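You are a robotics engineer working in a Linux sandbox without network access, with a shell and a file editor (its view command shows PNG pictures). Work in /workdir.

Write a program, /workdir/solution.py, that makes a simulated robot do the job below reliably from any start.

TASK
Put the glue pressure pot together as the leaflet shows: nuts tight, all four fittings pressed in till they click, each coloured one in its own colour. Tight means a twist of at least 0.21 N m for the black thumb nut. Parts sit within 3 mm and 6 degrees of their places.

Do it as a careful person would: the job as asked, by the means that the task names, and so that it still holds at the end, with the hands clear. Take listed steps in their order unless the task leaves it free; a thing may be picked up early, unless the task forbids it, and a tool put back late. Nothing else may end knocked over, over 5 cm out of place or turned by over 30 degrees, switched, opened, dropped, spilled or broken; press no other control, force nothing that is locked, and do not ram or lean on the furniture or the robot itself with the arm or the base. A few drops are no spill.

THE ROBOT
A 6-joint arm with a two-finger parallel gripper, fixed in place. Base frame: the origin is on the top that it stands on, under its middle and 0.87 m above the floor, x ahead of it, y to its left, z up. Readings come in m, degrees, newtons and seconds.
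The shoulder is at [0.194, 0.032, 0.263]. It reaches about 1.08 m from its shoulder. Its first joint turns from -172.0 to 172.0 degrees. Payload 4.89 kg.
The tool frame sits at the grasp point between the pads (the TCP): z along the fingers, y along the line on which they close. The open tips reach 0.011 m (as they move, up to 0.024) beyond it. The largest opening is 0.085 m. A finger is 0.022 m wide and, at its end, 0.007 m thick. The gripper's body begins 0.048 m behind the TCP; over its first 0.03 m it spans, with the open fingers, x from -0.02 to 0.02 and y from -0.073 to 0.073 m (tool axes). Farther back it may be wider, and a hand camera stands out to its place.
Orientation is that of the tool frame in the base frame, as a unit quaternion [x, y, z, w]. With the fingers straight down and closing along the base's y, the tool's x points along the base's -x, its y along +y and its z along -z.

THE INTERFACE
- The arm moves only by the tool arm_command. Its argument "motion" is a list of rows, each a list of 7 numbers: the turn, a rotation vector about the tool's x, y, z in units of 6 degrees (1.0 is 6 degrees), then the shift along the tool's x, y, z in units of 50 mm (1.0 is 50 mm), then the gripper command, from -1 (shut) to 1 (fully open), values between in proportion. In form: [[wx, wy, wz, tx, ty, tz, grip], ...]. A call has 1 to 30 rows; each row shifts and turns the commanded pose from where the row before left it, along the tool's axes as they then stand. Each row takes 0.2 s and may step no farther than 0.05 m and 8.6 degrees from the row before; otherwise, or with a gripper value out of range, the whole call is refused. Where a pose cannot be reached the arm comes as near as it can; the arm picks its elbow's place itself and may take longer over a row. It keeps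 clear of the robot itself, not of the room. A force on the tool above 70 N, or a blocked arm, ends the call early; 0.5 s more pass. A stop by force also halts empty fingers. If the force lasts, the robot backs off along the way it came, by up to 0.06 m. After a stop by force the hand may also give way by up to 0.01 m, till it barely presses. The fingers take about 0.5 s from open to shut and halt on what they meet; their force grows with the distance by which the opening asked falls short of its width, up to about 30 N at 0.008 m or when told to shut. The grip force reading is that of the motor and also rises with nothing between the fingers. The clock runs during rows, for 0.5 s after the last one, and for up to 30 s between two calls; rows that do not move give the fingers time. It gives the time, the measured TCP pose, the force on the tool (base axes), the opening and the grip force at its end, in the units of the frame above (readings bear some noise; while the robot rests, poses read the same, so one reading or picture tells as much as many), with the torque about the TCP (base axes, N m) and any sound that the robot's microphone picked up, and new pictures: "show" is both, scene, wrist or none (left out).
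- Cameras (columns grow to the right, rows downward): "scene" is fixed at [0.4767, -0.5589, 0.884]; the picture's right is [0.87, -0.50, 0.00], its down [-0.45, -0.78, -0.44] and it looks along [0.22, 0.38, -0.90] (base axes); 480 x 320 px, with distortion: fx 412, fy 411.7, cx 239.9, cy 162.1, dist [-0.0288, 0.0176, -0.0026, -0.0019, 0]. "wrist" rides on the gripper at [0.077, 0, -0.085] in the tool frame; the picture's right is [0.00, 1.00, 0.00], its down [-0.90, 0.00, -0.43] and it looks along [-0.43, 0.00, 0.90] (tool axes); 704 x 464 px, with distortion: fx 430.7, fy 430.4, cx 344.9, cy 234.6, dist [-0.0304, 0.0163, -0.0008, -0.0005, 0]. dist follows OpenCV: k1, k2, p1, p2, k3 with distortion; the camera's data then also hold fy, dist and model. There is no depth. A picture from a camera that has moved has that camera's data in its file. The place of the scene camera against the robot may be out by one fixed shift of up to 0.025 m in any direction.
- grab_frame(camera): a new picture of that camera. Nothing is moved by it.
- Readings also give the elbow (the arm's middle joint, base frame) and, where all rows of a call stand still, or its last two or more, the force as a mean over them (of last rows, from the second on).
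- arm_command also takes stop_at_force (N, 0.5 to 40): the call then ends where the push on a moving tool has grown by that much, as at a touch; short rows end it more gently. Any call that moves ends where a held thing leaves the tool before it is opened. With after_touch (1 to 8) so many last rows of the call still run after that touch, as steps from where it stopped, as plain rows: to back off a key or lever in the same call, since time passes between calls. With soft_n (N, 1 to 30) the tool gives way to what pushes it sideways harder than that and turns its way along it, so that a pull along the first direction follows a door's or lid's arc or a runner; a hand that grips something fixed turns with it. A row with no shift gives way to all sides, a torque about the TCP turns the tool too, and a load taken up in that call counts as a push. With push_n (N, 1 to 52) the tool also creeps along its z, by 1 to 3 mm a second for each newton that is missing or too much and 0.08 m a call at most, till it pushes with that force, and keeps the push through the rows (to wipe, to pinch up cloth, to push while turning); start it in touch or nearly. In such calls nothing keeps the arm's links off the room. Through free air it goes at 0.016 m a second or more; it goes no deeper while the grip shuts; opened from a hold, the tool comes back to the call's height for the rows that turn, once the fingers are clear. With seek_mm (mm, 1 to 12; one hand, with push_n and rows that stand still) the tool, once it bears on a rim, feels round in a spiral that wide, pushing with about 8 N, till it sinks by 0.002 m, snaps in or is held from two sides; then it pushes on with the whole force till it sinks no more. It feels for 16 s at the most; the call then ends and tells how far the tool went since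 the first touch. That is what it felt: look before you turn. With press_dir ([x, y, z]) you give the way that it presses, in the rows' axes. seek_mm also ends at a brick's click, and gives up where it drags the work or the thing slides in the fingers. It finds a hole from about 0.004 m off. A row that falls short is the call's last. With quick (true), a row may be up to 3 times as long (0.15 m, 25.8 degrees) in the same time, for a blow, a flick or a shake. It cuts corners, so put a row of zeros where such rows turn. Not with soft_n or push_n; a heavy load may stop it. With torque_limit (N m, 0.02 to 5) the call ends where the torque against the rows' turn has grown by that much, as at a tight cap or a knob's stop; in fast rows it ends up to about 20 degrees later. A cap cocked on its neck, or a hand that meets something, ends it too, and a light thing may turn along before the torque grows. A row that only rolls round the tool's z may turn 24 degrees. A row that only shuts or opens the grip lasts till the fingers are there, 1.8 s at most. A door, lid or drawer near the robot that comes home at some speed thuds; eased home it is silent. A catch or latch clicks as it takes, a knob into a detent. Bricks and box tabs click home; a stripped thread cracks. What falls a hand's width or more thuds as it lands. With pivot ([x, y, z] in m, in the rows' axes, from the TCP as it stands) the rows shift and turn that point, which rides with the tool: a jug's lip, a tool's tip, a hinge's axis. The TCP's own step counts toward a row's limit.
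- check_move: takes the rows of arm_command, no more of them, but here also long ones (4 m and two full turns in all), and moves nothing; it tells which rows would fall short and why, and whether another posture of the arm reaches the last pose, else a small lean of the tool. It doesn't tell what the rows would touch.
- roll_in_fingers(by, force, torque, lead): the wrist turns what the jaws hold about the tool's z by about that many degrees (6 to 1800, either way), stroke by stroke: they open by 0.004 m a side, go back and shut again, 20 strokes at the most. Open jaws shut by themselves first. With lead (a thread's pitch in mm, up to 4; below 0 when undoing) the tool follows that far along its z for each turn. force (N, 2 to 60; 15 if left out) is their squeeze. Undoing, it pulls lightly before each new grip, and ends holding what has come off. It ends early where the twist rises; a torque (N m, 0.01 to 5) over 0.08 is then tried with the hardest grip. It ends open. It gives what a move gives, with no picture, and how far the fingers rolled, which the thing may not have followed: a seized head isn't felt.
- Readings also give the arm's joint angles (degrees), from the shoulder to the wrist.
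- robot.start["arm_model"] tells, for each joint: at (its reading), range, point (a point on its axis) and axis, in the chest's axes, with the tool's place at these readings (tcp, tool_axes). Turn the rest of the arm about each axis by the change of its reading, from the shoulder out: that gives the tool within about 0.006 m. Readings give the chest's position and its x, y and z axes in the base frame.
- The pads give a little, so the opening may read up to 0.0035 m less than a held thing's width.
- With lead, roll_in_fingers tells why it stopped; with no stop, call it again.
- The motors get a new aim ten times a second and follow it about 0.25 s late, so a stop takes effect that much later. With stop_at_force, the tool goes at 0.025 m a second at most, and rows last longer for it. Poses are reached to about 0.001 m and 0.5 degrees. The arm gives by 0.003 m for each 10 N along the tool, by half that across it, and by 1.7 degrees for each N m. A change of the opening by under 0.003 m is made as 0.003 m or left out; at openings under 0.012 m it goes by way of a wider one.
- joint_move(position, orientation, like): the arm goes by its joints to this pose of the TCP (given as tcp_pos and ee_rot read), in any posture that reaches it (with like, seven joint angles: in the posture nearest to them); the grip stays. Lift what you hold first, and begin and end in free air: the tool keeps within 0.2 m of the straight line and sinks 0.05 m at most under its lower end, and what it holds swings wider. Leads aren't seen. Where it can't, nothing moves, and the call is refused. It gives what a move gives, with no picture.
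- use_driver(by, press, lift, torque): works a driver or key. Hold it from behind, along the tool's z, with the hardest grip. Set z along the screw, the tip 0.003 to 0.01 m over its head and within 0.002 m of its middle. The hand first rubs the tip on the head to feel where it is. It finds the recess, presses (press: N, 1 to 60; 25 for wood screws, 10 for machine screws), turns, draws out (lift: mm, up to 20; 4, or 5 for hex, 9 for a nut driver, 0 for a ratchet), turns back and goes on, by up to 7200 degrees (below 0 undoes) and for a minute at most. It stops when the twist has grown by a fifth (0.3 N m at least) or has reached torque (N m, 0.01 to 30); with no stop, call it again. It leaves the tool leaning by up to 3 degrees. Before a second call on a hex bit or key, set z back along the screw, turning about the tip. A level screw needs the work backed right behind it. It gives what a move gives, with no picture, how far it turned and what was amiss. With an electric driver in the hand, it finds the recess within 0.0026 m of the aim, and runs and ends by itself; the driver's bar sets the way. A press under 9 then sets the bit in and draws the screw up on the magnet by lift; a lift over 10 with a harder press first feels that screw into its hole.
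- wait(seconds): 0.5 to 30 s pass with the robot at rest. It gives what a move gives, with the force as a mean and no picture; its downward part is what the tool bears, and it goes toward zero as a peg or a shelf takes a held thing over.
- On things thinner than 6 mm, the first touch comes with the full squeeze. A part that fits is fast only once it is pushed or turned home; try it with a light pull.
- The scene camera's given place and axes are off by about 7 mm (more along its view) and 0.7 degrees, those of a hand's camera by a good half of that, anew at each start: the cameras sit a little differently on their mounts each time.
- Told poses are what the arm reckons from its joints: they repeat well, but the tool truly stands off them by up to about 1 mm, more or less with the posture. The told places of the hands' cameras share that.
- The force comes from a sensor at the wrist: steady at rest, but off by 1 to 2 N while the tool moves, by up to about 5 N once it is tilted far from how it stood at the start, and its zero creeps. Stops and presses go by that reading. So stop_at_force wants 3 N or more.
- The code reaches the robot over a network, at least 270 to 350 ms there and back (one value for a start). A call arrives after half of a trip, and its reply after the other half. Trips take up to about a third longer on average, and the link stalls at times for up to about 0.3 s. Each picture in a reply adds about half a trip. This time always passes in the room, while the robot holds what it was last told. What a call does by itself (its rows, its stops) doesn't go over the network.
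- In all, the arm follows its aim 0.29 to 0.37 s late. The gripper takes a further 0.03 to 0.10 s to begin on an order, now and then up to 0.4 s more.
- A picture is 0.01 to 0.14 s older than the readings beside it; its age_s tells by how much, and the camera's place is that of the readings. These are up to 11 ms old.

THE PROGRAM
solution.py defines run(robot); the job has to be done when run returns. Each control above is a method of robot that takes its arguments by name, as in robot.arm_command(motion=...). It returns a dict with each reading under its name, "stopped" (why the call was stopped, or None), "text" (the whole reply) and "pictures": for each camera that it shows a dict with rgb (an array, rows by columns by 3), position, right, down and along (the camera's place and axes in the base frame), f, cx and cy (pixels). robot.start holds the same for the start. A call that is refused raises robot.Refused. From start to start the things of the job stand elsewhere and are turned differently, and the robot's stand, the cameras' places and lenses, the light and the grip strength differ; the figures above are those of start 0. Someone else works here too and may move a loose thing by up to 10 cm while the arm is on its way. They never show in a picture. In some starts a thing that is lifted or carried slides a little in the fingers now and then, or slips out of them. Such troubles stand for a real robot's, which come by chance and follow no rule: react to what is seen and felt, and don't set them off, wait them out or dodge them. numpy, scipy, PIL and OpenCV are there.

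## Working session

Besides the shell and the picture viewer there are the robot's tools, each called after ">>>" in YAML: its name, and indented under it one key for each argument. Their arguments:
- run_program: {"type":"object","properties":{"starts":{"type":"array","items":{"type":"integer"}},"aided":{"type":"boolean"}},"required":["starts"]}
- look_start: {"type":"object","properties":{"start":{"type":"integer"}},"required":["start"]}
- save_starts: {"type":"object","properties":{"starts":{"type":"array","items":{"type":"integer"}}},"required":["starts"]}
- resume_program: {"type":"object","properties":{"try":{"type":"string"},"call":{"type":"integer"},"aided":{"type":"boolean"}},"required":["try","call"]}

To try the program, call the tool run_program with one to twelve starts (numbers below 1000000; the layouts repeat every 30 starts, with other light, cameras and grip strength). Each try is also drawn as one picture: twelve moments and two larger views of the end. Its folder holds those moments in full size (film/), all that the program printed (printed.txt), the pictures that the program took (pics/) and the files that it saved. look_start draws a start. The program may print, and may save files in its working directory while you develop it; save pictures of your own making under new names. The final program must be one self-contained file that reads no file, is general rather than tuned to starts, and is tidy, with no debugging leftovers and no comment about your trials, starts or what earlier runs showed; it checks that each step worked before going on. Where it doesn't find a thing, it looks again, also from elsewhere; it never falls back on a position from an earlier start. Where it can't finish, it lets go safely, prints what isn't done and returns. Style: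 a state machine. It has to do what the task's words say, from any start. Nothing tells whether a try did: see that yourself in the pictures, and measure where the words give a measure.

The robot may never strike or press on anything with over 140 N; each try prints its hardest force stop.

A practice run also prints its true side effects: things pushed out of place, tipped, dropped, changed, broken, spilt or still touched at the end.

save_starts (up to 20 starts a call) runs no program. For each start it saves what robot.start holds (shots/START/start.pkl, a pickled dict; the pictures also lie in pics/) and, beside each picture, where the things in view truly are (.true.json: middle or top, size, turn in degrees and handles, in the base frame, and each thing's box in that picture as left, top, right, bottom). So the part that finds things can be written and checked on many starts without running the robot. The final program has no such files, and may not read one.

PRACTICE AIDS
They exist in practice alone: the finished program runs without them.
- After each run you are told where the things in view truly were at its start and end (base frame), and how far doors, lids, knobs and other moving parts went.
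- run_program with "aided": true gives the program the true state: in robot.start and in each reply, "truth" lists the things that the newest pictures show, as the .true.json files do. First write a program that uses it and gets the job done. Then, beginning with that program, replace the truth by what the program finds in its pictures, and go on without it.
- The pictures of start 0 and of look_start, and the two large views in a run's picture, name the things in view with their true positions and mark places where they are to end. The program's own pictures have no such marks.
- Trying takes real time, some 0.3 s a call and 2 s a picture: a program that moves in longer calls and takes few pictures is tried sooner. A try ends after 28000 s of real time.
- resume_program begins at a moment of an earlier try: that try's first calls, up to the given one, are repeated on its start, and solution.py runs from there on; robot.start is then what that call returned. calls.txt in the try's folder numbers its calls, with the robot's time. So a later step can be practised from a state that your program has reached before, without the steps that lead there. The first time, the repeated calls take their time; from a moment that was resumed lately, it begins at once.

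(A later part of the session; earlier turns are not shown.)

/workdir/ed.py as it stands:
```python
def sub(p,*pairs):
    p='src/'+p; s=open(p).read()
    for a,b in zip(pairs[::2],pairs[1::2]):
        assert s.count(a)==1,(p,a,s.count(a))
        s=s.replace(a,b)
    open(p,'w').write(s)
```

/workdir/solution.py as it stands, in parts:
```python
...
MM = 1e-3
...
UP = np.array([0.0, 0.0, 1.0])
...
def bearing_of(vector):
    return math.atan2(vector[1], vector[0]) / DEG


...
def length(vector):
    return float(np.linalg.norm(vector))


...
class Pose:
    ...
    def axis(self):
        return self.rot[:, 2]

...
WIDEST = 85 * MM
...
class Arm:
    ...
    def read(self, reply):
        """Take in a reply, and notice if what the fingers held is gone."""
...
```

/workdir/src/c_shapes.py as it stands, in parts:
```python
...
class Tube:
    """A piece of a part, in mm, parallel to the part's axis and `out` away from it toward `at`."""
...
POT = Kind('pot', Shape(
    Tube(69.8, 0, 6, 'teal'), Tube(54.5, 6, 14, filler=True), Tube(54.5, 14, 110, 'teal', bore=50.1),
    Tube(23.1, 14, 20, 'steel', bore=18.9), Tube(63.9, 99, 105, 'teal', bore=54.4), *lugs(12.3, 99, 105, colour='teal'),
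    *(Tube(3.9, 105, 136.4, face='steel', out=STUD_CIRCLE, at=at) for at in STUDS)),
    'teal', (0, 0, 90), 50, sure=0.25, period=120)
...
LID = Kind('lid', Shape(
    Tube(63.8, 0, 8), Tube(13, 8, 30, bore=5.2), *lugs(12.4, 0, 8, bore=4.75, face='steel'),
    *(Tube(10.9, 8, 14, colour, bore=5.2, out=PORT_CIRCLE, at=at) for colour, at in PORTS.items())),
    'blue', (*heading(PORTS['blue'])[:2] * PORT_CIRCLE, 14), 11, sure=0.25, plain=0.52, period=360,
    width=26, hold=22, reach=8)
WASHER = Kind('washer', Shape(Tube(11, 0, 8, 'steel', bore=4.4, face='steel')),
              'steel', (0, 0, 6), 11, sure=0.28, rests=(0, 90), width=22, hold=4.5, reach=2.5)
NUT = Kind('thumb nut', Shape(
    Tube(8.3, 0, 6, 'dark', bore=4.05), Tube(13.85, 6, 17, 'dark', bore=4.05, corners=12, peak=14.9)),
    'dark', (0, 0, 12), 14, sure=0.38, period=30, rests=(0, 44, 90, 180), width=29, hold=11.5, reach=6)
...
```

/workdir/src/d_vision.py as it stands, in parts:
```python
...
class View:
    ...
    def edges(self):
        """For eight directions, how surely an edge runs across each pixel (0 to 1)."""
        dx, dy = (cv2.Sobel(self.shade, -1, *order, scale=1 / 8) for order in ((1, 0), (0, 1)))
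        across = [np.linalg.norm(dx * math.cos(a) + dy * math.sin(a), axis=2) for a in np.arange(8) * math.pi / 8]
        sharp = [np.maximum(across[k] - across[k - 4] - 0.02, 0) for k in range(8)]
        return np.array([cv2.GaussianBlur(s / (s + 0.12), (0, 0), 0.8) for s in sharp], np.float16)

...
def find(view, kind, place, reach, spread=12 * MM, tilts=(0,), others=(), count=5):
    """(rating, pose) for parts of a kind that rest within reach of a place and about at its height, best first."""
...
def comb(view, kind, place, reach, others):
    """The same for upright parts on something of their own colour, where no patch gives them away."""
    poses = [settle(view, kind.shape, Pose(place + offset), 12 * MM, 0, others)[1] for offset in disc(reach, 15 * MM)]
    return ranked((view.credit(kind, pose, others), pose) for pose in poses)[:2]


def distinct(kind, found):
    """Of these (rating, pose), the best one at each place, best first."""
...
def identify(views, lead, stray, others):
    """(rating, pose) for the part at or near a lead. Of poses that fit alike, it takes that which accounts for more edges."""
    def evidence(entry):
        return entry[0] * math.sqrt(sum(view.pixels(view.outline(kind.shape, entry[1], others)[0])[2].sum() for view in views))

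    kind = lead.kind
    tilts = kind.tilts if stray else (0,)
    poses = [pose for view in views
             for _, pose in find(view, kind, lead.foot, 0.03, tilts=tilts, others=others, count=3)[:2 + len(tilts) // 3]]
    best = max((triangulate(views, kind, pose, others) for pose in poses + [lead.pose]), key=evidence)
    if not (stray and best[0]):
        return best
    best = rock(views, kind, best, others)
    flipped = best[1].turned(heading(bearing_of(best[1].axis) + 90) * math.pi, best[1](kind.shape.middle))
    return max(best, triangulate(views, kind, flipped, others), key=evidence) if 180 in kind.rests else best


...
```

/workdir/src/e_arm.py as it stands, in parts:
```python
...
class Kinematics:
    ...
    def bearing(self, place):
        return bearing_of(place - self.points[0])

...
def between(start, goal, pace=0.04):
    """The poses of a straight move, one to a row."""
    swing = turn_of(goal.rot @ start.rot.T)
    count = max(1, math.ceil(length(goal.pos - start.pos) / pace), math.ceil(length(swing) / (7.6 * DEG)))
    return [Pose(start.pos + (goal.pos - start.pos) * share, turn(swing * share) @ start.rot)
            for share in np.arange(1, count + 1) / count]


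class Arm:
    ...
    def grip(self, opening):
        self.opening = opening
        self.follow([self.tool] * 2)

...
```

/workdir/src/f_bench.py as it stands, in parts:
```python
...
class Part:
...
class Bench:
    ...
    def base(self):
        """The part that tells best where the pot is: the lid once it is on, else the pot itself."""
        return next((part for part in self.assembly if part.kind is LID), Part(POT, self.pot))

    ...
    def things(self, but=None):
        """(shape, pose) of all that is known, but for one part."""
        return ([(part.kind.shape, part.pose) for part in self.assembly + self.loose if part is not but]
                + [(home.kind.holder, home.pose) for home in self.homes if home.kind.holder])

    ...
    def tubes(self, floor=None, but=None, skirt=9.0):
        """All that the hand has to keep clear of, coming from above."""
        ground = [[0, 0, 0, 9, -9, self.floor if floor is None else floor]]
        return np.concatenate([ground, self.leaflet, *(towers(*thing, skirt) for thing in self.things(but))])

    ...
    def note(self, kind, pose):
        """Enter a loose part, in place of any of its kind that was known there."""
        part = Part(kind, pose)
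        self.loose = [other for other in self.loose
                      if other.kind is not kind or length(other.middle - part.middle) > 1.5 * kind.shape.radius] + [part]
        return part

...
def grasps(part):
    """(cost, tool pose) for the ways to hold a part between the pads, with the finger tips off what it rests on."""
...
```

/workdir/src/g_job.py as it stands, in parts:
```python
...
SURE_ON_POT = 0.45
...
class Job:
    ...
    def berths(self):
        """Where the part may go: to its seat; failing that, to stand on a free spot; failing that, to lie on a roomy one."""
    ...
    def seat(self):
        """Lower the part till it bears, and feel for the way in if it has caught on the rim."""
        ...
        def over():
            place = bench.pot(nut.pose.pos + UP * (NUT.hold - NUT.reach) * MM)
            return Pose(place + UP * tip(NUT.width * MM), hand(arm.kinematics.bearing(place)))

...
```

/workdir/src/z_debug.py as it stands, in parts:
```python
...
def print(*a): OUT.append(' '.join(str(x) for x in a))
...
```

```bash
cd /workdir && awk 'length>120{print FILENAME":"FNR": "$0}' src/[a-g]_*.py; python - <<'EOF'
import ast,re,collections
s=open('/workdir/solution.py').read(); t=ast.parse(s)
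words=collections.Counter(re.findall(r'[A-Za-z_][A-Za-z_0-9]*',s))
names=set()
for n in ast.walk(t):
    if isinstance(n,(ast.FunctionDef,ast.ClassDef)): names.add(n.name)
    if isinstance(n,ast.Name) and isinstance(n.ctx,ast.Store): names.add(n.id)
    if isinstance(n,ast.Attribute) and isinstance(n.ctx,ast.Store): names.add(n.attr)
    if isinstance(n,ast.alias): names.add(n.asname or n.name)
print([n for n in names if words[n]<2])
# unused locals / args
for f in ast.walk(t):
    if isinstance(f,ast.FunctionDef):
        st={n.id for n in ast.walk(f) if isinstance(n,ast.Name) and isinstance(n.ctx,ast.Store)}|{a.arg for a in f.args.args}
        ld={n.id for n in ast.walk(f) if isinstance(n,ast.Name) and isinstance(n.ctx,ast.Load)}
        if st-ld-{'_','self'}: print(f.name,st-ld)
EOF
```

```text
src/c_shapes.py:25:             a, b = (spokes(k / 2 / self.corners) * np.where(k % 2, radius, self.peak)[:, None] for k in (side, side + 1))
src/c_shapes.py:118:         return np.r_[np.c_[points + fillet * (grazed - outward - facing), along][shows], walls[~self.hides(walls[:, :3], eye)]]
src/c_shapes.py:169:         return sorted({*self.rests, *(tilt for tilt in range(0, max(self.rests), 15) if min(abs(np.subtract(self.rests, tilt))) > 8)})
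src/c_shapes.py:205:     Tube(4.85, 0, 71.2), Tube(10.4, 71.2, 89.2, 'yellow', corners=6, peak=12), Tube(3.9, 89.2, 107, 'yellow', fillets=(0, 1.5))),
src/d_vision.py:116:             score *= (maps[layers[chosen], v, u] * shows).sum(1, dtype=np.float32) / np.maximum(shows.sum(1), 0.6 * len(chosen) + 1)
src/d_vision.py:123:         ring = ring[np.linalg.norm(ring, axis=1) > 0.87] @ self.camera.rot.T * 1.75 * kind.size * MM + pose(np.array(kind.patch) * MM)
src/d_vision.py:144:         offset = steps[2:-2][best[1]] + 0.25 * ((left - right) / np.minimum(left - 2 * middle + right, -1e-6))[best].clip(-1, 1)
src/d_vision.py:159:     stands_out = np.subtract(*(cv2.GaussianBlur(colour, (0, 0), blur, borderType=cv2.BORDER_CONSTANT) for blur in (2.2, 6)))
src/d_vision.py:161:     rays = unit(np.c_[(u + 0.5) * shrink, (v + 0.5) * shrink, np.ones(len(u))] @ np.linalg.inv(view.lens).T) @ view.camera.rot.T
src/d_vision.py:218:         if all(length((pose(kind.shape.middle) - other(kind.shape.middle))[:2]) > 1.5 * kind.shape.radius for _, other in kept):
src/d_vision.py:248:     """(rating, pose) for the part at or near a lead. Of poses that fit alike, it takes that which accounts for more edges."""
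src/d_vision.py:250:         return entry[0] * math.sqrt(sum(view.pixels(view.outline(kind.shape, entry[1], others)[0])[2].sum() for view in views))
src/d_vision.py:255:              for _, pose in find(view, kind, lead.foot, 0.03, tilts=tilts, others=others, count=3)[:2 + len(tilts) // 3]]
src/d_vision.py:268:     redness = cv2.remap(view.tint, view.project(pose.pos + points)[0].astype(np.float32), None, cv2.INTER_LINEAR)[..., 0]
src/d_vision.py:296:         scores = np.array([view.rate(shape, pose, slides @ tool.rot.T * MM, most=120, coloured=False) for pose in poses])
src/e_arm.py:89:             rows = [np.r_[turn_of(step.rot) / DEG / 6, step.pos / 0.05, 2 * self.opening / WIDEST - 1].tolist() for step in steps]
src/e_arm.py:117:         count = math.ceil(max(length(goal.pos - self.tool.pos) / 0.03, math.hypot(swing, length(goal_lean - lean) / DEG) / 7, 1))
src/e_arm.py:125:         return self.arrive(between(self.tool, way[0], 0.025) + way[:1] + across + way[-1:] + between(way[-1], goal, 0.025), look)
src/f_bench.py:42:         return [Part(POT, self.pot)] + [Part(part.kind, self.pot @ part.pose) for part in self.fitted] if self.pot else []
src/f_bench.py:58:         return [(shape, pose) for shape, pose in self.things(but) if length((pose.pos - place)[:2]) < reach + shape.radius]
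src/f_bench.py:89:                       if other.kind is not kind or length(other.middle - part.middle) > 1.5 * kind.shape.radius] + [part]
src/f_bench.py:96:         leads = [pose for view in views for rating, pose in distinct(kind, find(view, kind, place, 0.6, count=count + 3))
src/f_bench.py:97:                  if rating > 0.6 * kind.sure and all(length((pose.pos - at.pos)[:2]) > shape.radius for shape, at in others)]
src/f_bench.py:113:             depth = cv2.distanceTransform(cv2.morphologyEx(patch, cv2.MORPH_CLOSE, np.ones((3, 3))), cv2.DIST_L2, 3) * 0.02
src/f_bench.py:219:                 cost += cramp(clearance((pose + UP * (berth.entry + 6 * bool(berth.entry)) * MM)(kind.shape.hull), tubes[1:]))
src/f_bench.py:221:             if joints is not None and not (berth.final and kind is NUT and joints[5] > self.kinematics.limits[5, 1] - 255 * DEG):
src/f_bench.py:231:                     + 60 * sum(abs(tool.rot[:, 1] @ line) > 0.9 for line in shunned), tool) for cost, tool in grasps(part)]
src/f_bench.py:245:                 alike = tuple(np.r_[grip.rot.ravel(), 100 * grip.pos].round(1) if berths[0].final else grip.axis.round(1))
src/f_bench.py:255:         for farther, outward_lean, swing in itertools.product((1, 1.25, 1.6), (0, 10, 20, 30, 40, -10), (0, 20, -20, 40, -40)):
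src/g_job.py:123:         others = [(part.kind.shape, part.pose) for part in self.bench.assembly if part.kind is not base.kind] + list(in_the_way)
src/g_job.py:132:         """Where the part may go: to its seat; failing that, to stand on a free spot; failing that, to lie on a roomy one."""
src/g_job.py:144:             placing = self.planner.placing(self.part.kind, self.grip, berths, self.goal or self.arm.tool, steady=0.3 if self.goal else 0.02)
src/g_job.py:151:         """Parts of the kind wanted that are not accounted for: round a place, then at the foot of the pot, then all over."""
src/g_job.py:155:         foot = self.looks([(bench.pot.pos + 0.09 * heading(outward + angle), angle + 180, 0.27, 5) for angle in range(0, 360, 60)])
src/g_job.py:159:             above = comb(view, kind, top, 0.07, others) if kind is WASHER else find(view, kind, top, 0.08, tilts=tilts, others=others)
src/g_job.py:160:             for rating, pose in distinct(kind, below + [(rating * kind.sure / SURE_ON_POT, pose) for rating, pose in above]):
src/g_job.py:177:         centred = length(miss.pos[:2]) < 8 * MM and abs(miss.yaw) < 6 if self.step.kind is LID else length(miss.pos[:2]) < 2.5 * MM
src/g_job.py:186:         """Take the part as seen in its seat. The lid, once it is over the studs, tells where the pot has given way to."""
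src/g_job.py:216:         label = np.array([heading(LABEL + angle) * 54.6 + UP * z for angle in range(-30, 31, 5) for z in (40, 45, 50)]) * MM
src/g_job.py:218:         for pot in sorted((self.bench.pot.spun(angle) for angle in (0, 120, 240)), key=lambda pot: length(pot(label[19]) - watcher)):
src/g_job.py:233:             return max(find(view, LID, place, reach, spread=0.03, count=3), default=(0, None), key=lambda entry: entry[0])
src/g_job.py:247:         mount, lid = calibrate(views, LID.shape, Pose(rough[:3], poses[2].rot), Pose(rough[3:]), (5, 4, 3, 3, 2, 2, 1.5, 1.5, 1.5))
src/g_job.py:297:         facing = bearing_of(inward) - self.arm.kinematics.bearing(lead.middle) if stray and length(inward[:2]) < 0.16 else 0
src/g_job.py:302:         views = list(self.looks([(lead.middle, facing + yaw + 5 * self.setbacks, farther * distance, lean) for yaw, farther, lean in angles]))
src/g_job.py:536:                     self.bench.move_base(base.pose.spun(wrap(pose.yaw - base.pose.yaw, base.kind.period)) + (pose.pos - base.pose.pos) * [1, 1, 0])
['back_off', 'next_step', 'aim', 'press_top', '__matmul__', '__call__', 'orient', 'release', 'find_pot', 'give_up', '__add__', 'survey', 'press', 'finish']
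```

```bash
cd /workdir && cp -r src bak/src_024a && cp solution.py tmp/before.py && python - <<'EOF'
from ed import sub
sub('c_shapes.py',
"""            a, b = (spokes(k / 2 / self.corners) * np.where(k % 2, radius, self.peak)[:, None] for k in (side, side + 1))
""","""            a, b = (spokes(k / 2 / self.corners) * np.where(k % 2, radius, self.peak)[:, None]
                    for k in (side, side + 1))
""",
"""along][shows], walls[~self""","""along][shows],
                     walls[~self""",
"""        return sorted({*self.rests, *(tilt for tilt in range(0, max(self.rests), 15) if min(""","""        return sorted({*self.rests, *(tilt for tilt in range(0, max(self.rests), 15)
                                      if min(""",
"""corners=6, peak=12), Tube(3.9, 89.2""","""corners=6, peak=12),
    Tube(3.9, 89.2""")
sub('d_vision.py',
"""            score *= (maps[layers[chosen], v, u] * shows).sum(1, dtype=np.float32) / np.maximum(shows.sum(1), 0.6 * len(chosen) + 1)
""","""            score *= ((maps[layers[chosen], v, u] * shows).sum(1, dtype=np.float32)
                      / np.maximum(shows.sum(1), 0.6 * len(chosen) + 1))
""",
"""        ring = ring[np.linalg.norm(ring, axis=1) > 0.87] @ self.camera.rot.T * 1.75 * kind.size * MM + pose(np.array(kind.patch) * MM)
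""","""        ring = (ring[np.linalg.norm(ring, axis=1) > 0.87] @ self.camera.rot.T * 1.75 * kind.size * MM
                + pose(np.array(kind.patch) * MM))
""",
"""        offset = steps[2:-2][best[1]] + 0.25 * ((left - right) / np.minimum(left - 2 * middle + right, -1e-6))[best].clip(-1, 1)
""","""        offset = (steps[2:-2][best[1]]
                  + 0.25 * ((left - right) / np.minimum(left - 2 * middle + right, -1e-6))[best].clip(-1, 1))
""",
"""borderType=cv2.BORDER_CONSTANT) for blur in (2.2, 6)))""","""borderType=cv2.BORDER_CONSTANT)
                               for blur in (2.2, 6)))""",
"""np.ones(len(u))] @ np.linalg.inv(view.lens).T) @ view.camera.rot.T""","""np.ones(len(u))]
                @ np.linalg.inv(view.lens).T) @ view.camera.rot.T""",
"""> 1.5 * kind.shape.radius for _, other in kept):""","""> 1.5 * kind.shape.radius
               for _, other in kept):""",
"""(rating, pose) for the part at or near a lead. Of poses that fit alike, it takes that which accounts for more edges.""",
"""(rating, pose) for the part at or near a lead. Of poses that fit alike, that with more edges wins.""",
"""others)[0])[2].sum() for view in views))""","""others)[0])[2].sum()
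                                        for view in views))""",
"""    poses = [pose for view in views
             for _, pose in find(view, kind, lead.foot, 0.03, tilts=tilts, others=others, count=3)[:2 + len(tilts) // 3]]
""","""    poses = [pose for view in views for _, pose in
             find(view, kind, lead.foot, 0.03, tilts=tilts, others=others, count=3)[:2 + len(tilts) // 3]]
""",
"""[0].astype(np.float32), None, cv2.INTER_LINEAR)[..., 0]""","""[0].astype(np.float32), None,
                        cv2.INTER_LINEAR)[..., 0]""",
"""most=120, coloured=False) for pose in poses])""","""most=120, coloured=False)
                           for pose in poses])""")
sub('e_arm.py',
"""/ WIDEST - 1].tolist() for step in steps]""","""/ WIDEST - 1].tolist()
                    for step in steps]""",
"""/ 0.03, math.hypot(swing""","""/ 0.03,
                              math.hypot(swing""",
"""+ across + way[-1:] + between(way[-1], goal, 0.025), look)""","""+ across
                           + way[-1:] + between(way[-1], goal, 0.025), look)""")
sub('f_bench.py',
"""        return [Part(POT, self.pot)] + [Part(part.kind, self.pot @ part.pose) for part in self.fitted] if self.pot else []
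""","""        return ([Part(POT, self.pot)] + [Part(part.kind, self.pot @ part.pose) for part in self.fitted]
                if self.pot else [])
""",
"""in self.things(but) if length((pose.pos - place)""","""in self.things(but)
                if length((pose.pos - place)""",
"""        self.loose = [other for other in self.loose
                      if other.kind is not kind or length(""","""        self.loose = [other for other in self.loose if other.kind is not kind
                      or length(""",
"""        leads = [pose for view in views for rating, pose in distinct(kind, find(view, kind, place, 0.6, count=count + 3))
                 if rating > 0.6 * kind.sure and all(""","""        leads = [pose for view in views
                 for rating, pose in distinct(kind, find(view, kind, place, 0.6, count=count + 3))
                 if rating > 0.6 * kind.sure
                 and all(""",
"""np.ones((3, 3))), cv2.DIST_L2, 3) * 0.02""","""np.ones((3, 3))),
                                          cv2.DIST_L2, 3) * 0.02""",
"""* MM)(kind.shape.hull), tubes[1:]))""","""* MM)(kind.shape.hull),
                                        tubes[1:]))""",
"""kind is NUT and joints[5] >""","""kind is NUT
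                                           and joints[5] >""",
"""for line in shunned), tool) for cost, tool in grasps(part)]""","""for line in shunned), tool)
                   for cost, tool in grasps(part)]""",
""".round(1) if berths[0].final else grip.axis.round(1))""",""".round(1) if berths[0].final
                              else grip.axis.round(1))""",
"""(0, 10, 20, 30, 40, -10), (0, 20, -20, 40, -40)):""","""(0, 10, 20, 30, 40, -10),
                                                              (0, 20, -20, 40, -40)):""")
sub('g_job.py',
"""in self.bench.assembly if part.kind is not base.kind] + list(in_the_way)""","""in self.bench.assembly
                  if part.kind is not base.kind] + list(in_the_way)""",
"""Where the part may go: to its seat; failing that, to stand on a free spot; failing that, to lie on a roomy one.""",
"""Where the part may go, in turn: to its seat, to stand on a free spot, or to lie on a roomy one.""",
"""self.goal or self.arm.tool, steady=""","""self.goal or self.arm.tool,
                                           steady=""",
"""Parts of the kind wanted that are not accounted for: round a place, then at the foot of the pot, then all over.""",
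"""Parts of the kind wanted that are not accounted for: round a place, at the foot of the pot, all over.""",
"""angle + 180, 0.27, 5) for angle in range(0, 360, 60)])""","""angle + 180, 0.27, 5)
                           for angle in range(0, 360, 60)])""",
"""            above = comb(view, kind, top, 0.07, others) if kind is WASHER else find(view, kind, top, 0.08, tilts=tilts, others=others)
""","""            above = (comb(view, kind, top, 0.07, others) if kind is WASHER
                     else find(view, kind, top, 0.08, tilts=tilts, others=others))
""",
"""/ SURE_ON_POT, pose) for rating, pose in above]):""","""/ SURE_ON_POT, pose)
                                                        for rating, pose in above]):""",
"""        centred = length(miss.pos[:2]) < 8 * MM and abs(miss.yaw) < 6 if self.step.kind is LID else length(miss.pos[:2]) < 2.5 * MM
""","""        centred = (length(miss.pos[:2]) < 8 * MM and abs(miss.yaw) < 6 if self.step.kind is LID
                   else length(miss.pos[:2]) < 2.5 * MM)
""",
"""Take the part as seen in its seat. The lid, once it is over the studs, tells where the pot has given way to.""",
"""Take the part as seen in its seat. The lid, being over the studs, tells where the pot has given way to.""",
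"""* 54.6 + UP * z for angle in""","""* 54.6 + UP * z
                          for angle in""",
"""for angle in (0, 120, 240)), key=lambda""","""for angle in (0, 120, 240)),
                          key=lambda""",
"""spread=0.03, count=3), default=(0, None), key""","""spread=0.03, count=3),
                       default=(0, None), key""",
"""Pose(rough[3:]), (5, 4, 3""","""Pose(rough[3:]),
                               (5, 4, 3""",
"""        facing = bearing_of(inward) - self.arm.kinematics.bearing(lead.middle) if stray and length(inward[:2]) < 0.16 else 0
""","""        facing = (bearing_of(inward) - self.arm.kinematics.bearing(lead.middle)
                  if stray and length(inward[:2]) < 0.16 else 0)
""",
"""farther * distance, lean) for yaw, farther, lean in angles]))""","""farther * distance, lean)
                                 for yaw, farther, lean in angles]))""",
"""base.kind.period)) + (pose.pos - base.pose.pos) * [1, 1, 0])""","""base.kind.period))
                                         + (pose.pos - base.pose.pos) * [1, 1, 0])""")
EOF
sh mk.sh final; awk 'length>120{print FILENAME":"FNR": "$0}' solution.py; python - <<'EOF'
import ast
def norm(p):
    t=ast.parse(open(p).read())
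    for n in ast.walk(t):
        if isinstance(n,(ast.FunctionDef,ast.ClassDef,ast.Module)) and ast.get_docstring(n): n.body=n.body[1:]
    return ast.dump(t)
print(norm('/workdir/tmp/before.py')==norm('/workdir/solution.py'))
EOF
grep -n -i "open(\|pickle\|truth\|debug\|trial\b\|start 0" solution.py; cp -r src bak/src_024
```

```text
1766 solution.py
True
611:        trials = [trial for tilt in tilts for trial in ranked(map(placed, attitudes(kind, tilt)))[:1 + 3 // len(tilts)]]
```

>>> run_program:
  starts: [40,41,42,43,44,45,46,47]

```text
start 40: the program crashed; ended at 1462 s after 256 calls; force stops 0; side effects: none; picture: runs/024_start40/film.png
truly, at the start (base frame, m): pressure pot middle [0.744, -0.258, -0.061], turned -37.0 degrees; glue strainer middle [0.854, -0.348, -0.084], turned -45.0 degrees; lid gasket middle [0.982, -0.411, -0.118], turned -45.0 degrees; pressure pot lid middle [0.544, 0.035, -0.107], turned -45.0 degrees; thick washer middle [0.583, -0.114, -0.118], turned -45.0 degrees; thick washer middle [0.627, -0.07, -0.118], turned -45.0 degrees; thick washer middle [0.671, -0.027, -0.118], turned -45.0 degrees; black thumb nut middle [0.405, -0.026, -0.113], turned -45.0 degrees; black thumb nut middle [0.453, -0.074, -0.113], turned -45.0 degrees; black thumb nut middle [0.5, -0.123, -0.113], turned -45.0 degrees; blue air regulator middle [0.798, -0.411, -0.089], turned -45.0 degrees; black pressure gauge middle [0.858, -0.471, -0.097], turned -45.0 degrees; red safety valve middle [0.918, -0.532, -0.095], turned -45.0 degrees; brass riser pipe middle [0.914, -0.288, -0.068], turned -45.0 degrees; lid board middle [0.536, -0.023, -0.126], turned -45.0 degrees; pressure pot leaflet middle [0.863, 0.055, 0.003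], turned -37.0 degrees
truly, at the end (base frame, m): pressure pot middle [0.742, -0.258, -0.061], turned -37.0 degrees; lid gasket middle [0.736, -0.267, -0.021], turned 11.0 degrees; pressure pot lid middle [0.743, -0.256, -0.002], turned -37.0 degrees; black thumb nut middle [0.661, -0.257, 0.007], turned -6.0 degrees; black thumb nut middle [0.782, -0.205, 0.007], turned -13.0 degrees; blue air regulator middle [0.72, -0.229, 0.014], turned -36.0 degrees; black pressure gauge middle [0.858, -0.471, -0.097], turned -45.0 degrees; red safety valve middle [0.918, -0.532, -0.095], turned -45.0 degrees; brass riser pipe middle [0.736, -0.266, -0.005], turned -37.0 degrees; fittings board middle [0.918, -0.411, -0.111], turned -45.0 degrees; yellow cloth middle [1.157, -0.298, -0.114], its own corners [[1.128, -0.333, -0.111], [1.225, -0.393, -0.129], [1.09, -0.297, -0.119], [1.131, -0.224, -0.125]], 23% lying open
CARRY: the part slipped out of the fingers
CARRY: the part slipped out of the fingers
RELEASE: the thumb nut has been put down, to be taken anew
Traceback (most recent call last):
  File "solution.py", line 1766, in run
    Job(robot).run()
    ~~~~~~~~~~~~~~^^
  File "solution.py", line 1255, in run
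    state = getattr(self, state.name.lower())()
  File "solution.py", line 1529, in search
    lead = next(self.leads, None)
  File "solution.py", line 1360, in hunt
    else find(view, kind, top, 0.08, tilts=tilts, others=others))
         ~~~~^^^^^^^^^^^^^^^^^^^^^^^^^^^^^^^^^^^^^^^^^^^^^^^^^^^
  File "solution.py", line 605, in find
    for ray in spots(view, kind, place + UP * (patch[2] - doubt), reach + kind.size * MM + doubt, count):
               ~~~~~^^^^^^^^^^^^^^^^^^^^^^^^^^^^^^^^^^^^^^^^^^^^^^^^^^^^^^^^^^^^^^^^^^^^^^^^^^^^^^^^^^^^
  File "solution.py", line 568, in spots
    colour = cv2.resize(colour, None, fx=1 / shrink, fy=1 / shrink, interpolation=cv2.INTER_AREA)
cv2.error: OpenCV(4.12.0) /io/opencv/modules/imgproc/src/resize.cpp:4214: error: (-215:Assertion failed) !dsize.empty() in function 'resize'

start 41: the program ran to its end; ended at 1267 s after 224 calls; force stops 0; side effects: none; picture: runs/024_start41/film.png
truly, at the start (base frame, m): pressure pot middle [0.693, -0.233, -0.061], turned -22.0 degrees; glue strainer middle [0.858, -0.342, -0.084], turned -43.0 degrees; lid gasket middle [0.987, -0.401, -0.118], turned -43.0 degrees; pressure pot lid middle [0.53, 0.026, -0.107], turned -41.0 degrees; thick washer middle [0.581, -0.119, -0.118], turned -41.0 degrees; thick washer middle [0.621, -0.072, -0.118], turned -41.0 degrees; thick washer middle [0.661, -0.025, -0.118], turned -41.0 degrees; black thumb nut middle [0.396, -0.046, -0.113], turned -41.0 degrees; black thumb nut middle [0.447, -0.09, -0.113], turned -41.0 degrees; black thumb nut middle [0.499, -0.134, -0.113], turned -41.0 degrees; blue air regulator middle [0.803, -0.407, -0.089], turned -43.0 degrees; black pressure gauge middle [0.866, -0.465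, -0.097], turned -43.0 degrees; red safety valve middle [0.928, -0.523, -0.095], turned -43.0 degrees; brass riser pipe middle [0.916, -0.28, -0.068], turned -43.0 degrees; lid board middle [0.526, -0.032, -0.126], turned -41.0 degrees
truly, at the end (base frame, m): pressure pot middle [0.691, -0.232, -0.061], turned -22.0 degrees; lid gasket middle [0.689, -0.241, -0.021], turned 27.0 degrees; pressure pot lid middle [0.692, -0.229, -0.002], turned -22.0 degrees; black thumb nut middle [0.734, -0.301, 0.007], turned -21.0 degrees; black thumb nut middle [0.612, -0.251, 0.007], turned -15.0 degrees; black thumb nut middle [0.717, -0.17, 0.007], turned 42.0 degrees; blue air regulator middle [0.663, -0.208, 0.014], turned -56.0 degrees; black pressure gauge middle [0.673, -0.277, 0.006], turned -23.0 degrees; red safety valve middle [0.728, -0.235, 0.008], turned -23.0 degrees; brass riser pipe middle [0.688, -0.24, -0.005], turned -22.0 degrees; pressure pot leaflet middle [0.929, 0.019, 0.003], turned -40.0 degrees; fittings board middle [0.924, -0.403, -0.111], turned -43.0 degrees; lid board middle [0.526, -0.032, -0.126], turned -41.0 degrees
The pressure pot is put together.

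start 42: the program ran to its end; ended at 1453 s after 256 calls; force stops 0; side effects: none; picture: runs/024_start42/film.png
truly, at the start (base frame, m): pressure pot middle [0.749, -0.207, -0.061], turned -34.0 degrees; glue strainer middle [0.854, -0.348, -0.084], turned -45.0 degrees; lid gasket middle [0.981, -0.412, -0.118], turned -45.0 degrees; pressure pot lid middle [0.539, 0.031, -0.107], turned -39.0 degrees; thick washer middle [0.592, -0.113, -0.118], turned -39.0 degrees; thick washer middle [0.632, -0.066, -0.118], turned -39.0 degrees; thick washer middle [0.671, -0.018, -0.118], turned -39.0 degrees; black thumb nut middle [0.406, -0.044, -0.113], turned -39.0 degrees; black thumb nut middle [0.458, -0.087, -0.113], turned -39.0 degrees; black thumb nut middle [0.511, -0.131, -0.113], turned -39.0 degrees; blue air regulator middle [0.798, -0.412, -0.089], turned -45.0 degrees; black pressure gauge middle [0.858, -0.472, -0.097], turned -45.0 degrees; red safety valve middle [0.918, -0.532, -0.095], turned -45.0 degrees; brass riser pipe middle [0.914, -0.288, -0.068], turned -45.0 degrees; lid board middle [0.536, -0.028, -0.126], turned -39.0 degrees; pressure pot leaflet middle [0.879, 0.043, 0.003], turned -37.0 degrees
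truly, at the end (base frame, m): pressure pot middle [0.748, -0.207, -0.061], turned -34.0 degrees; pressure pot lid middle [0.751, -0.204, -0.002], turned -34.0 degrees; black thumb nut middle [0.777, -0.283, 0.007], turned -3.0 degrees; black thumb nut middle [0.667, -0.21, 0.007], turned -8.0 degrees; black thumb nut middle [0.785, -0.151, 0.007], turned 31.0 degrees; blue air regulator middle [0.727, -0.179, 0.014], turned -39.0 degrees; black pressure gauge middle [0.722, -0.248, 0.006], turned -34.0 degrees; red safety valve middle [0.784, -0.217, 0.008], turned -34.0 degrees; brass riser pipe middle [0.744, -0.215, -0.005], turned -33.0 degrees; pressure pot leaflet middle [0.879, 0.043, 0.003], turned -37.0 degrees; fittings board middle [0.918, -0.412, -0.111], turned -45.0 degrees; lid board middle [0.536, -0.028, -0.126], turned -39.0 degrees
CARRY: the part slipped out of the fingers
APPROACH: the washer is not where it was
The pressure pot is put together.

start 43: the program ran to its end; ended at 1292 s after 228 calls; force stops 0; side effects: none; picture: runs/024_start43/film.png
truly, at the start (base frame, m): pressure pot middle [0.721, -0.252, -0.061], turned -48.0 degrees; glue strainer middle [0.854, -0.348, -0.084], turned -45.0 degrees; lid gasket middle [0.982, -0.411, -0.118], turned -45.0 degrees; pressure pot lid middle [0.545, 0.027, -0.107], turned -42.0 degrees; thick washer middle [0.593, -0.119, -0.118], turned -42.0 degrees; thick washer middle [0.634, -0.073, -0.118], turned -42.0 degrees; thick washer middle [0.675, -0.026, -0.118], turned -42.0 degrees; black thumb nut middle [0.409, -0.042, -0.113], turned -42.0 degrees; black thumb nut middle [0.46, -0.087, -0.113], turned -42.0 degrees; black thumb nut middle [0.511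, -0.133, -0.113], turned -42.0 degrees; blue air regulator middle [0.798, -0.411, -0.089], turned -45.0 degrees; black pressure gauge middle [0.858, -0.471, -0.097], turned -45.0 degrees; red safety valve middle [0.918, -0.532, -0.095], turned -45.0 degrees; brass riser pipe middle [0.914, -0.288, -0.068], turned -45.0 degrees
truly, at the end (base frame, m): pressure pot middle [0.72, -0.251, -0.061], turned -49.0 degrees; pressure pot lid middle [0.721, -0.249, -0.002], turned -49.0 degrees; black thumb nut middle [0.728, -0.332, 0.007], turned -18.0 degrees; black thumb nut middle [0.641, -0.233, 0.007], turned -14.0 degrees; black thumb nut middle [0.77, -0.207, 0.007], turned 1.0 degrees; blue air regulator middle [0.704, -0.218, 0.014], turned -78.0 degrees; black pressure gauge middle [0.682, -0.284, 0.006], turned -48.0 degrees; red safety valve middle [0.75, -0.27, 0.008], turned -48.0 degrees; brass riser pipe middle [0.712, -0.257, -0.005], turned -49.0 degrees; fittings board middle [0.918, -0.411, -0.111], turned -45.0 degrees; pressure pot leaflet middle [0.937, 0.029, 0.003], turned -58.0 degrees; lid board middle [0.54, -0.031, -0.126], turned -42.0 degrees
The pressure pot is put together.

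start 44: the program ran to its end; ended at 1424 s after 248 calls; force stops 0; side effects: none; picture: runs/024_start44/film.png
truly, at the start (base frame, m): pressure pot middle [0.758, -0.217, -0.061], turned -64.0 degrees; glue strainer middle [0.854, -0.348, -0.084], turned -45.0 degrees; lid gasket middle [0.981, -0.412, -0.118], turned -45.0 degrees; pressure pot lid middle [0.544, 0.028, -0.107], turned -45.0 degrees; thick washer middle [0.584, -0.12, -0.118], turned -45.0 degrees; thick washer middle [0.628, -0.076, -0.118], turned -45.0 degrees; thick washer middle [0.672, -0.033, -0.118], turned -45.0 degrees; black thumb nut middle [0.405, -0.033, -0.113], turned -45.0 degrees; black thumb nut middle [0.453, -0.081, -0.113], turned -45.0 degrees; black thumb nut middle [0.501, -0.129, -0.113], turned -45.0 degrees; blue air regulator middle [0.798, -0.412, -0.089], turned -45.0 degrees; black pressure gauge middle [0.858, -0.472, -0.097], turned -45.0 degrees; red safety valve middle [0.918, -0.532, -0.095], turned -45.0 degrees; brass riser pipe middle [0.914, -0.288, -0.068], turned -45.0 degrees; lid board middle [0.536, -0.03, -0.126], turned -45.0 degrees
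truly, at the end (base frame, m): pressure pot middle [0.757, -0.216, -0.061], turned -64.0 degrees; pressure pot lid middle [0.761, -0.215, -0.002], turned -64.0 degrees; black thumb nut middle [0.744, -0.296, 0.007], turned -9.0 degrees; black thumb nut middle [0.686, -0.178, 0.007], turned 0.0 degrees; black thumb nut middle [0.817, -0.187, 0.007], turned -9.0 degrees; blue air regulator middle [0.753, -0.181, 0.014], turned -62.0 degrees; black pressure gauge middle [0.714, -0.238, 0.006], turned -61.0 degrees; red safety valve middle [0.783, -0.243, 0.008], turned -64.0 degrees; brass riser pipe middle [0.75, -0.221, -0.005], turned -64.0 degrees; pressure pot leaflet middle [0.943, -0.006, 0.003], turned -41.0 degrees; fittings board middle [0.918, -0.411, -0.111], turned -45.0 degrees
APPROACH: the washer is not where it was
The pressure pot is put together.

start 45: the program ran to its end; ended at 1726 s after 311 calls; force stops 0; side effects: none; picture: runs/024_start45/film.png
truly, at the start (base frame, m): pressure pot middle [0.705, -0.227, -0.061], turned -55.0 degrees; glue strainer middle [0.853, -0.352, -0.084], turned -40.0 degrees; lid gasket middle [0.985, -0.405, -0.118], turned -40.0 degrees; pressure pot lid middle [0.541, 0.035, -0.107], turned -45.0 degrees; thick washer middle [0.58, -0.114, -0.118], turned -45.0 degrees; thick washer middle [0.624, -0.07, -0.118], turned -45.0 degrees; thick washer middle [0.668, -0.027, -0.118], turned -45.0 degrees; black thumb nut middle [0.401, -0.027, -0.113], turned -45.0 degrees; black thumb nut middle [0.45, -0.075, -0.113], turned -45.0 degrees; black thumb nut middle [0.498, -0.123, -0.113], turned -45.0 degrees; blue air regulator middle [0.801, -0.419, -0.089], turned -40.0 degrees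; black pressure gauge middle [0.866, -0.475, -0.097], turned -40.0 degrees; red safety valve middle [0.931, -0.53, -0.095], turned -40.0 degrees; brass riser pipe middle [0.908, -0.287, -0.068], turned -40.0 degrees
truly, at the end (base frame, m): pressure pot middle [0.702, -0.226, -0.061], turned -54.0 degrees; lid gasket middle [0.694, -0.232, -0.021], turned 39.0 degrees; pressure pot lid middle [0.704, -0.225, -0.002], turned -54.0 degrees; black thumb nut middle [0.702, -0.308, 0.007], turned -33.0 degrees; black thumb nut middle [0.625, -0.201, 0.007], turned -7.0 degrees; black thumb nut middle [0.756, -0.188, 0.007], turned -9.0 degrees; blue air regulator middle [0.69, -0.192, 0.014], turned -54.0 degrees; black pressure gauge middle [0.662, -0.256, 0.006], turned -55.0 degrees; red safety valve middle [0.731, -0.249, 0.008], turned -54.0 degrees; brass riser pipe middle [0.694, -0.232, -0.005], turned -54.0 degrees; pressure pot leaflet middle [0.892, 0.002, 0.003], turned -44.0 degrees; fittings board middle [0.921, -0.41, -0.111], turned -40.0 degrees; lid board middle [0.532, -0.024, -0.126], turned -45.0 degrees
TIGHTEN: the nuts do not stay tight
The pressure pot is put together.

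start 46: the program ran to its end; ended at 1424 s after 245 calls; force stops 0; side effects: none; picture: runs/024_start46/film.png
truly, at the start (base frame, m): pressure pot middle [0.724, -0.218, -0.061], turned -41.0 degrees; glue strainer middle [0.833, -0.374, -0.084], turned -45.0 degrees; lid gasket middle [0.961, -0.437, -0.118], turned -45.0 degrees; pressure pot lid middle [0.544, 0.028, -0.107], turned -45.0 degrees; thick washer middle [0.584, -0.12, -0.118], turned -45.0 degrees; thick washer middle [0.628, -0.076, -0.118], turned -45.0 degrees; thick washer middle [0.672, -0.033, -0.118], turned -45.0 degrees; black thumb nut middle [0.405, -0.033, -0.113], turned -45.0 degrees; black thumb nut middle [0.453, -0.081, -0.113], turned -45.0 degrees; black thumb nut middle [0.501, -0.129, -0.113], turned -45.0 degrees; blue air regulator middle [0.777, -0.438, -0.089], turned -45.0 degrees; black pressure gauge middle [0.837, -0.497, -0.097], turned -45.0 degrees; red safety valve middle [0.898, -0.557, -0.095], turned -45.0 degrees; brass riser pipe middle [0.893, -0.313, -0.068], turned -45.0 degrees; lid board middle [0.536, -0.03, -0.126], turned -45.0 degrees; pressure pot leaflet middle [0.909, -0.004, 0.003], turned -49.0 degrees
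truly, at the end (base frame, m): pressure pot middle [0.725, -0.218, -0.061], turned -42.0 degrees; lid gasket middle [0.719, -0.225, -0.021], turned 20.0 degrees; pressure pot lid middle [0.727, -0.215, -0.002], turned -42.0 degrees; black thumb nut middle [0.742, -0.297, 0.007], turned 2.0 degrees; black thumb nut middle [0.644, -0.209, 0.007], turned -7.0 degrees; black thumb nut middle [0.769, -0.168, 0.007], turned -7.0 degrees; blue air regulator middle [0.707, -0.186, 0.014], turned -41.0 degrees; black pressure gauge middle [0.692, -0.254, 0.006], turned -41.0 degrees; red safety valve middle [0.758, -0.232, 0.008], turned -42.0 degrees; brass riser pipe middle [0.719, -0.224, -0.005], turned -102.0 degrees; pressure pot leaflet middle [0.909, -0.004, 0.003], turned -49.0 degrees; fittings board middle [0.897, -0.437, -0.111], turned -45.0 degrees; lid board middle [0.536, -0.03, -0.126], turned -45.0 degrees
APPROACH: the gasket is not where it was
CARRY: the part slipped out of the fingers
The pressure pot is put together.

start 47: the program ran to its end; ended at 1369 s after 240 calls; force stops 0; side effects: none; picture: runs/024_start47/film.png
truly, at the start (base frame, m): pressure pot middle [0.73, -0.27, -0.061], turned -39.0 degrees; glue strainer middle [0.854, -0.348, -0.084], turned -45.0 degrees; lid gasket middle [0.982, -0.411, -0.118], turned -45.0 degrees; pressure pot lid middle [0.544, 0.029, -0.107], turned -45.0 degrees; thick washer middle [0.584, -0.12, -0.118], turned -45.0 degrees; thick washer middle [0.628, -0.076, -0.118], turned -45.0 degrees; thick washer middle [0.672, -0.032, -0.118], turned -45.0 degrees; black thumb nut middle [0.405, -0.033, -0.113], turned -45.0 degrees; black thumb nut middle [0.453, -0.081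, -0.113], turned -45.0 degrees; black thumb nut middle [0.501, -0.129, -0.113], turned -45.0 degrees; blue air regulator middle [0.798, -0.411, -0.089], turned -45.0 degrees; black pressure gauge middle [0.858, -0.471, -0.097], turned -45.0 degrees; red safety valve middle [0.918, -0.532, -0.095], turned -45.0 degrees; brass riser pipe middle [0.914, -0.288, -0.068], turned -45.0 degrees; lid board middle [0.536, -0.03, -0.126], turned -45.0 degrees; pressure pot leaflet middle [0.915, 0.007, 0.003], turned -33.0 degrees
truly, at the end (base frame, m): pressure pot middle [0.73, -0.269, -0.061], turned -40.0 degrees; pressure pot lid middle [0.733, -0.266, -0.002], turned -40.0 degrees; black thumb nut middle [0.751, -0.348, 0.007], turned -7.0 degrees; black thumb nut middle [0.649, -0.264, 0.007], turned -138.0 degrees; black thumb nut middle [0.773, -0.218, 0.007], turned -12.0 degrees; blue air regulator middle [0.711, -0.238, 0.014], turned -69.0 degrees; black pressure gauge middle [0.7, -0.307, 0.006], turned -41.0 degrees; red safety valve middle [0.765, -0.282, 0.008], turned -39.0 degrees; brass riser pipe middle [0.725, -0.276, -0.005], turned -40.0 degrees; fittings board middle [0.918, -0.411, -0.111], turned -45.0 degrees; pressure pot leaflet middle [0.915, 0.007, 0.003], turned -33.0 degrees
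The pressure pot is put together.
```

```bash
cd /workdir && ls runs/024_start40 runs/024_start40/pics | head -150 | tr '\n' ' '; echo; cut -c1-170 runs/024_start40/calls.txt | tail -40; cat runs/024_start40/printed.txt | head
```

```text
runs/024_start40: calls.txt film film.png pics printed.txt solution.py  runs/024_start40/pics: 000_scene.json 000_scene.png 000_wrist.json 000_wrist.png 001_wrist.json 001_wrist.png 002_wrist.json 002_wrist.png 004_wrist.json 004_wrist.png 005_wrist.json 005_wrist.png 007_wrist.json 007_wrist.png 008_wrist.json 008_wrist.png 010_wrist.json 010_wrist.png 011_wrist.json 011_wrist.png 013_wrist.json 013_wrist.png 017_wrist.json 017_wrist.png 018_wrist.json 018_wrist.png 020_wrist.json 020_wrist.png 022_wrist.json 022_wrist.png 024_wrist.json 024_wrist.png 026_wrist.json 026_wrist.png 028_wrist.json 028_wrist.png 029_wrist.json 029_wrist.png 031_wrist.json 031_wrist.png 032_wrist.json 032_wrist.png 037_wrist.json 037_wrist.png 039_wrist.json 039_wrist.png 044_wrist.json 044_wrist.png 045_wrist.json 045_wrist.png 047_wrist.json 047_wrist.png 048_wrist.json 048_wrist.png 053_wrist.json 053_wrist.png 055_wrist.json 055_wrist.png 060_wrist.json 060_wrist.png 061_wrist.json 061_wrist.png 063_wrist.json 063_wrist.png 064_wrist.json 064_wrist.png 069_wrist.json 069_wrist.png 070_wrist.json 070_wrist.png 077_wrist.json 077_wrist.png 079_wrist.json 079_wrist.png 080_wrist.json 080_wrist.png 081_wrist.json 081_wrist.png 086_wrist.json 086_wrist.png 087_wrist.json 087_wrist.png 092_wrist.json 092_wrist.png 093_wrist.json 093_wrist.png 094_wrist.json 094_wrist.png 095_wrist.json 095_wrist.png 100_wrist.json 100_wrist.png 101_wrist.json 101_wrist.png 106_wrist.json 106_wrist.png 107_wrist.json 107_wrist.png 108_wrist.json 108_wrist.png 109_wrist.json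 109_wrist.png 114_wrist.json 114_wrist.png 117_wrist.json 117_wrist.png 118_wrist.json 118_wrist.png 120_wrist.json 120_wrist.png 121_wrist.json 121_wrist.png 122_wrist.json 122_wrist.png 123_wrist.json 123_wrist.png 124_wrist.json 124_wrist.png 129_wrist.json 129_wrist.png 130_wrist.json 130_wrist.png 134_wrist.json 134_wrist.png 136_wrist.json 136_wrist.png 137_wrist.json 137_wrist.png 138_wrist.json 138_wrist.png 142_wrist.json 142_wrist.png 144_wrist.json 144_wrist.png 150_wrist.json 150_wrist.png 152_wrist.json 152_wrist.png 153_wrist.json 153_wrist.png 154_wrist.json 
217 1308.9 s arm_command
218 1313.2 s arm_command
219 1316.3 s arm_command
220 1317.8 s arm_command
221 1319.7 s arm_command
222 1324.0 s arm_command
223 1327.1 s arm_command
224 1330.1 s arm_command
225 1337.9 s arm_command
226 1341.6 s arm_command
227 1343.9 s arm_command
228 1345.6 s arm_command
229 1346.9 s arm_command
230 1350.5 s arm_command
231 1355.0 s arm_command
232 1359.1 s arm_command
233 1362.9 s arm_command
234 1365.6 s arm_command
235 1367.1 s arm_command
236 1369.0 s arm_command
237 1373.8 s arm_command
238 1377.1 s arm_command
239 1381.2 s arm_command
240 1385.1 s arm_command
241 1387.4 s arm_command
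242 1389.1 s arm_command
243 1390.5 s arm_command
244 1393.6 s arm_command
245 1398.5 s arm_command
246 1403.8 s arm_command
247 1408.3 s arm_command
248 1419.7 s arm_command
249 1423.9 s arm_command
250 1428.2 s arm_command
251 1431.5 s arm_command
252 1440.0 s arm_command
253 1443.7 s arm_command
254 1448.2 s arm_command
255 1452.1 s arm_command
256 1461.3 s arm_command
CARRY: the part slipped out of the fingers
CARRY: the part slipped out of the fingers
RELEASE: the thumb nut has been put down, to be taken anew
Traceback (most recent call last):
  File "solution.py", line 1766, in run
    Job(robot).run()
```

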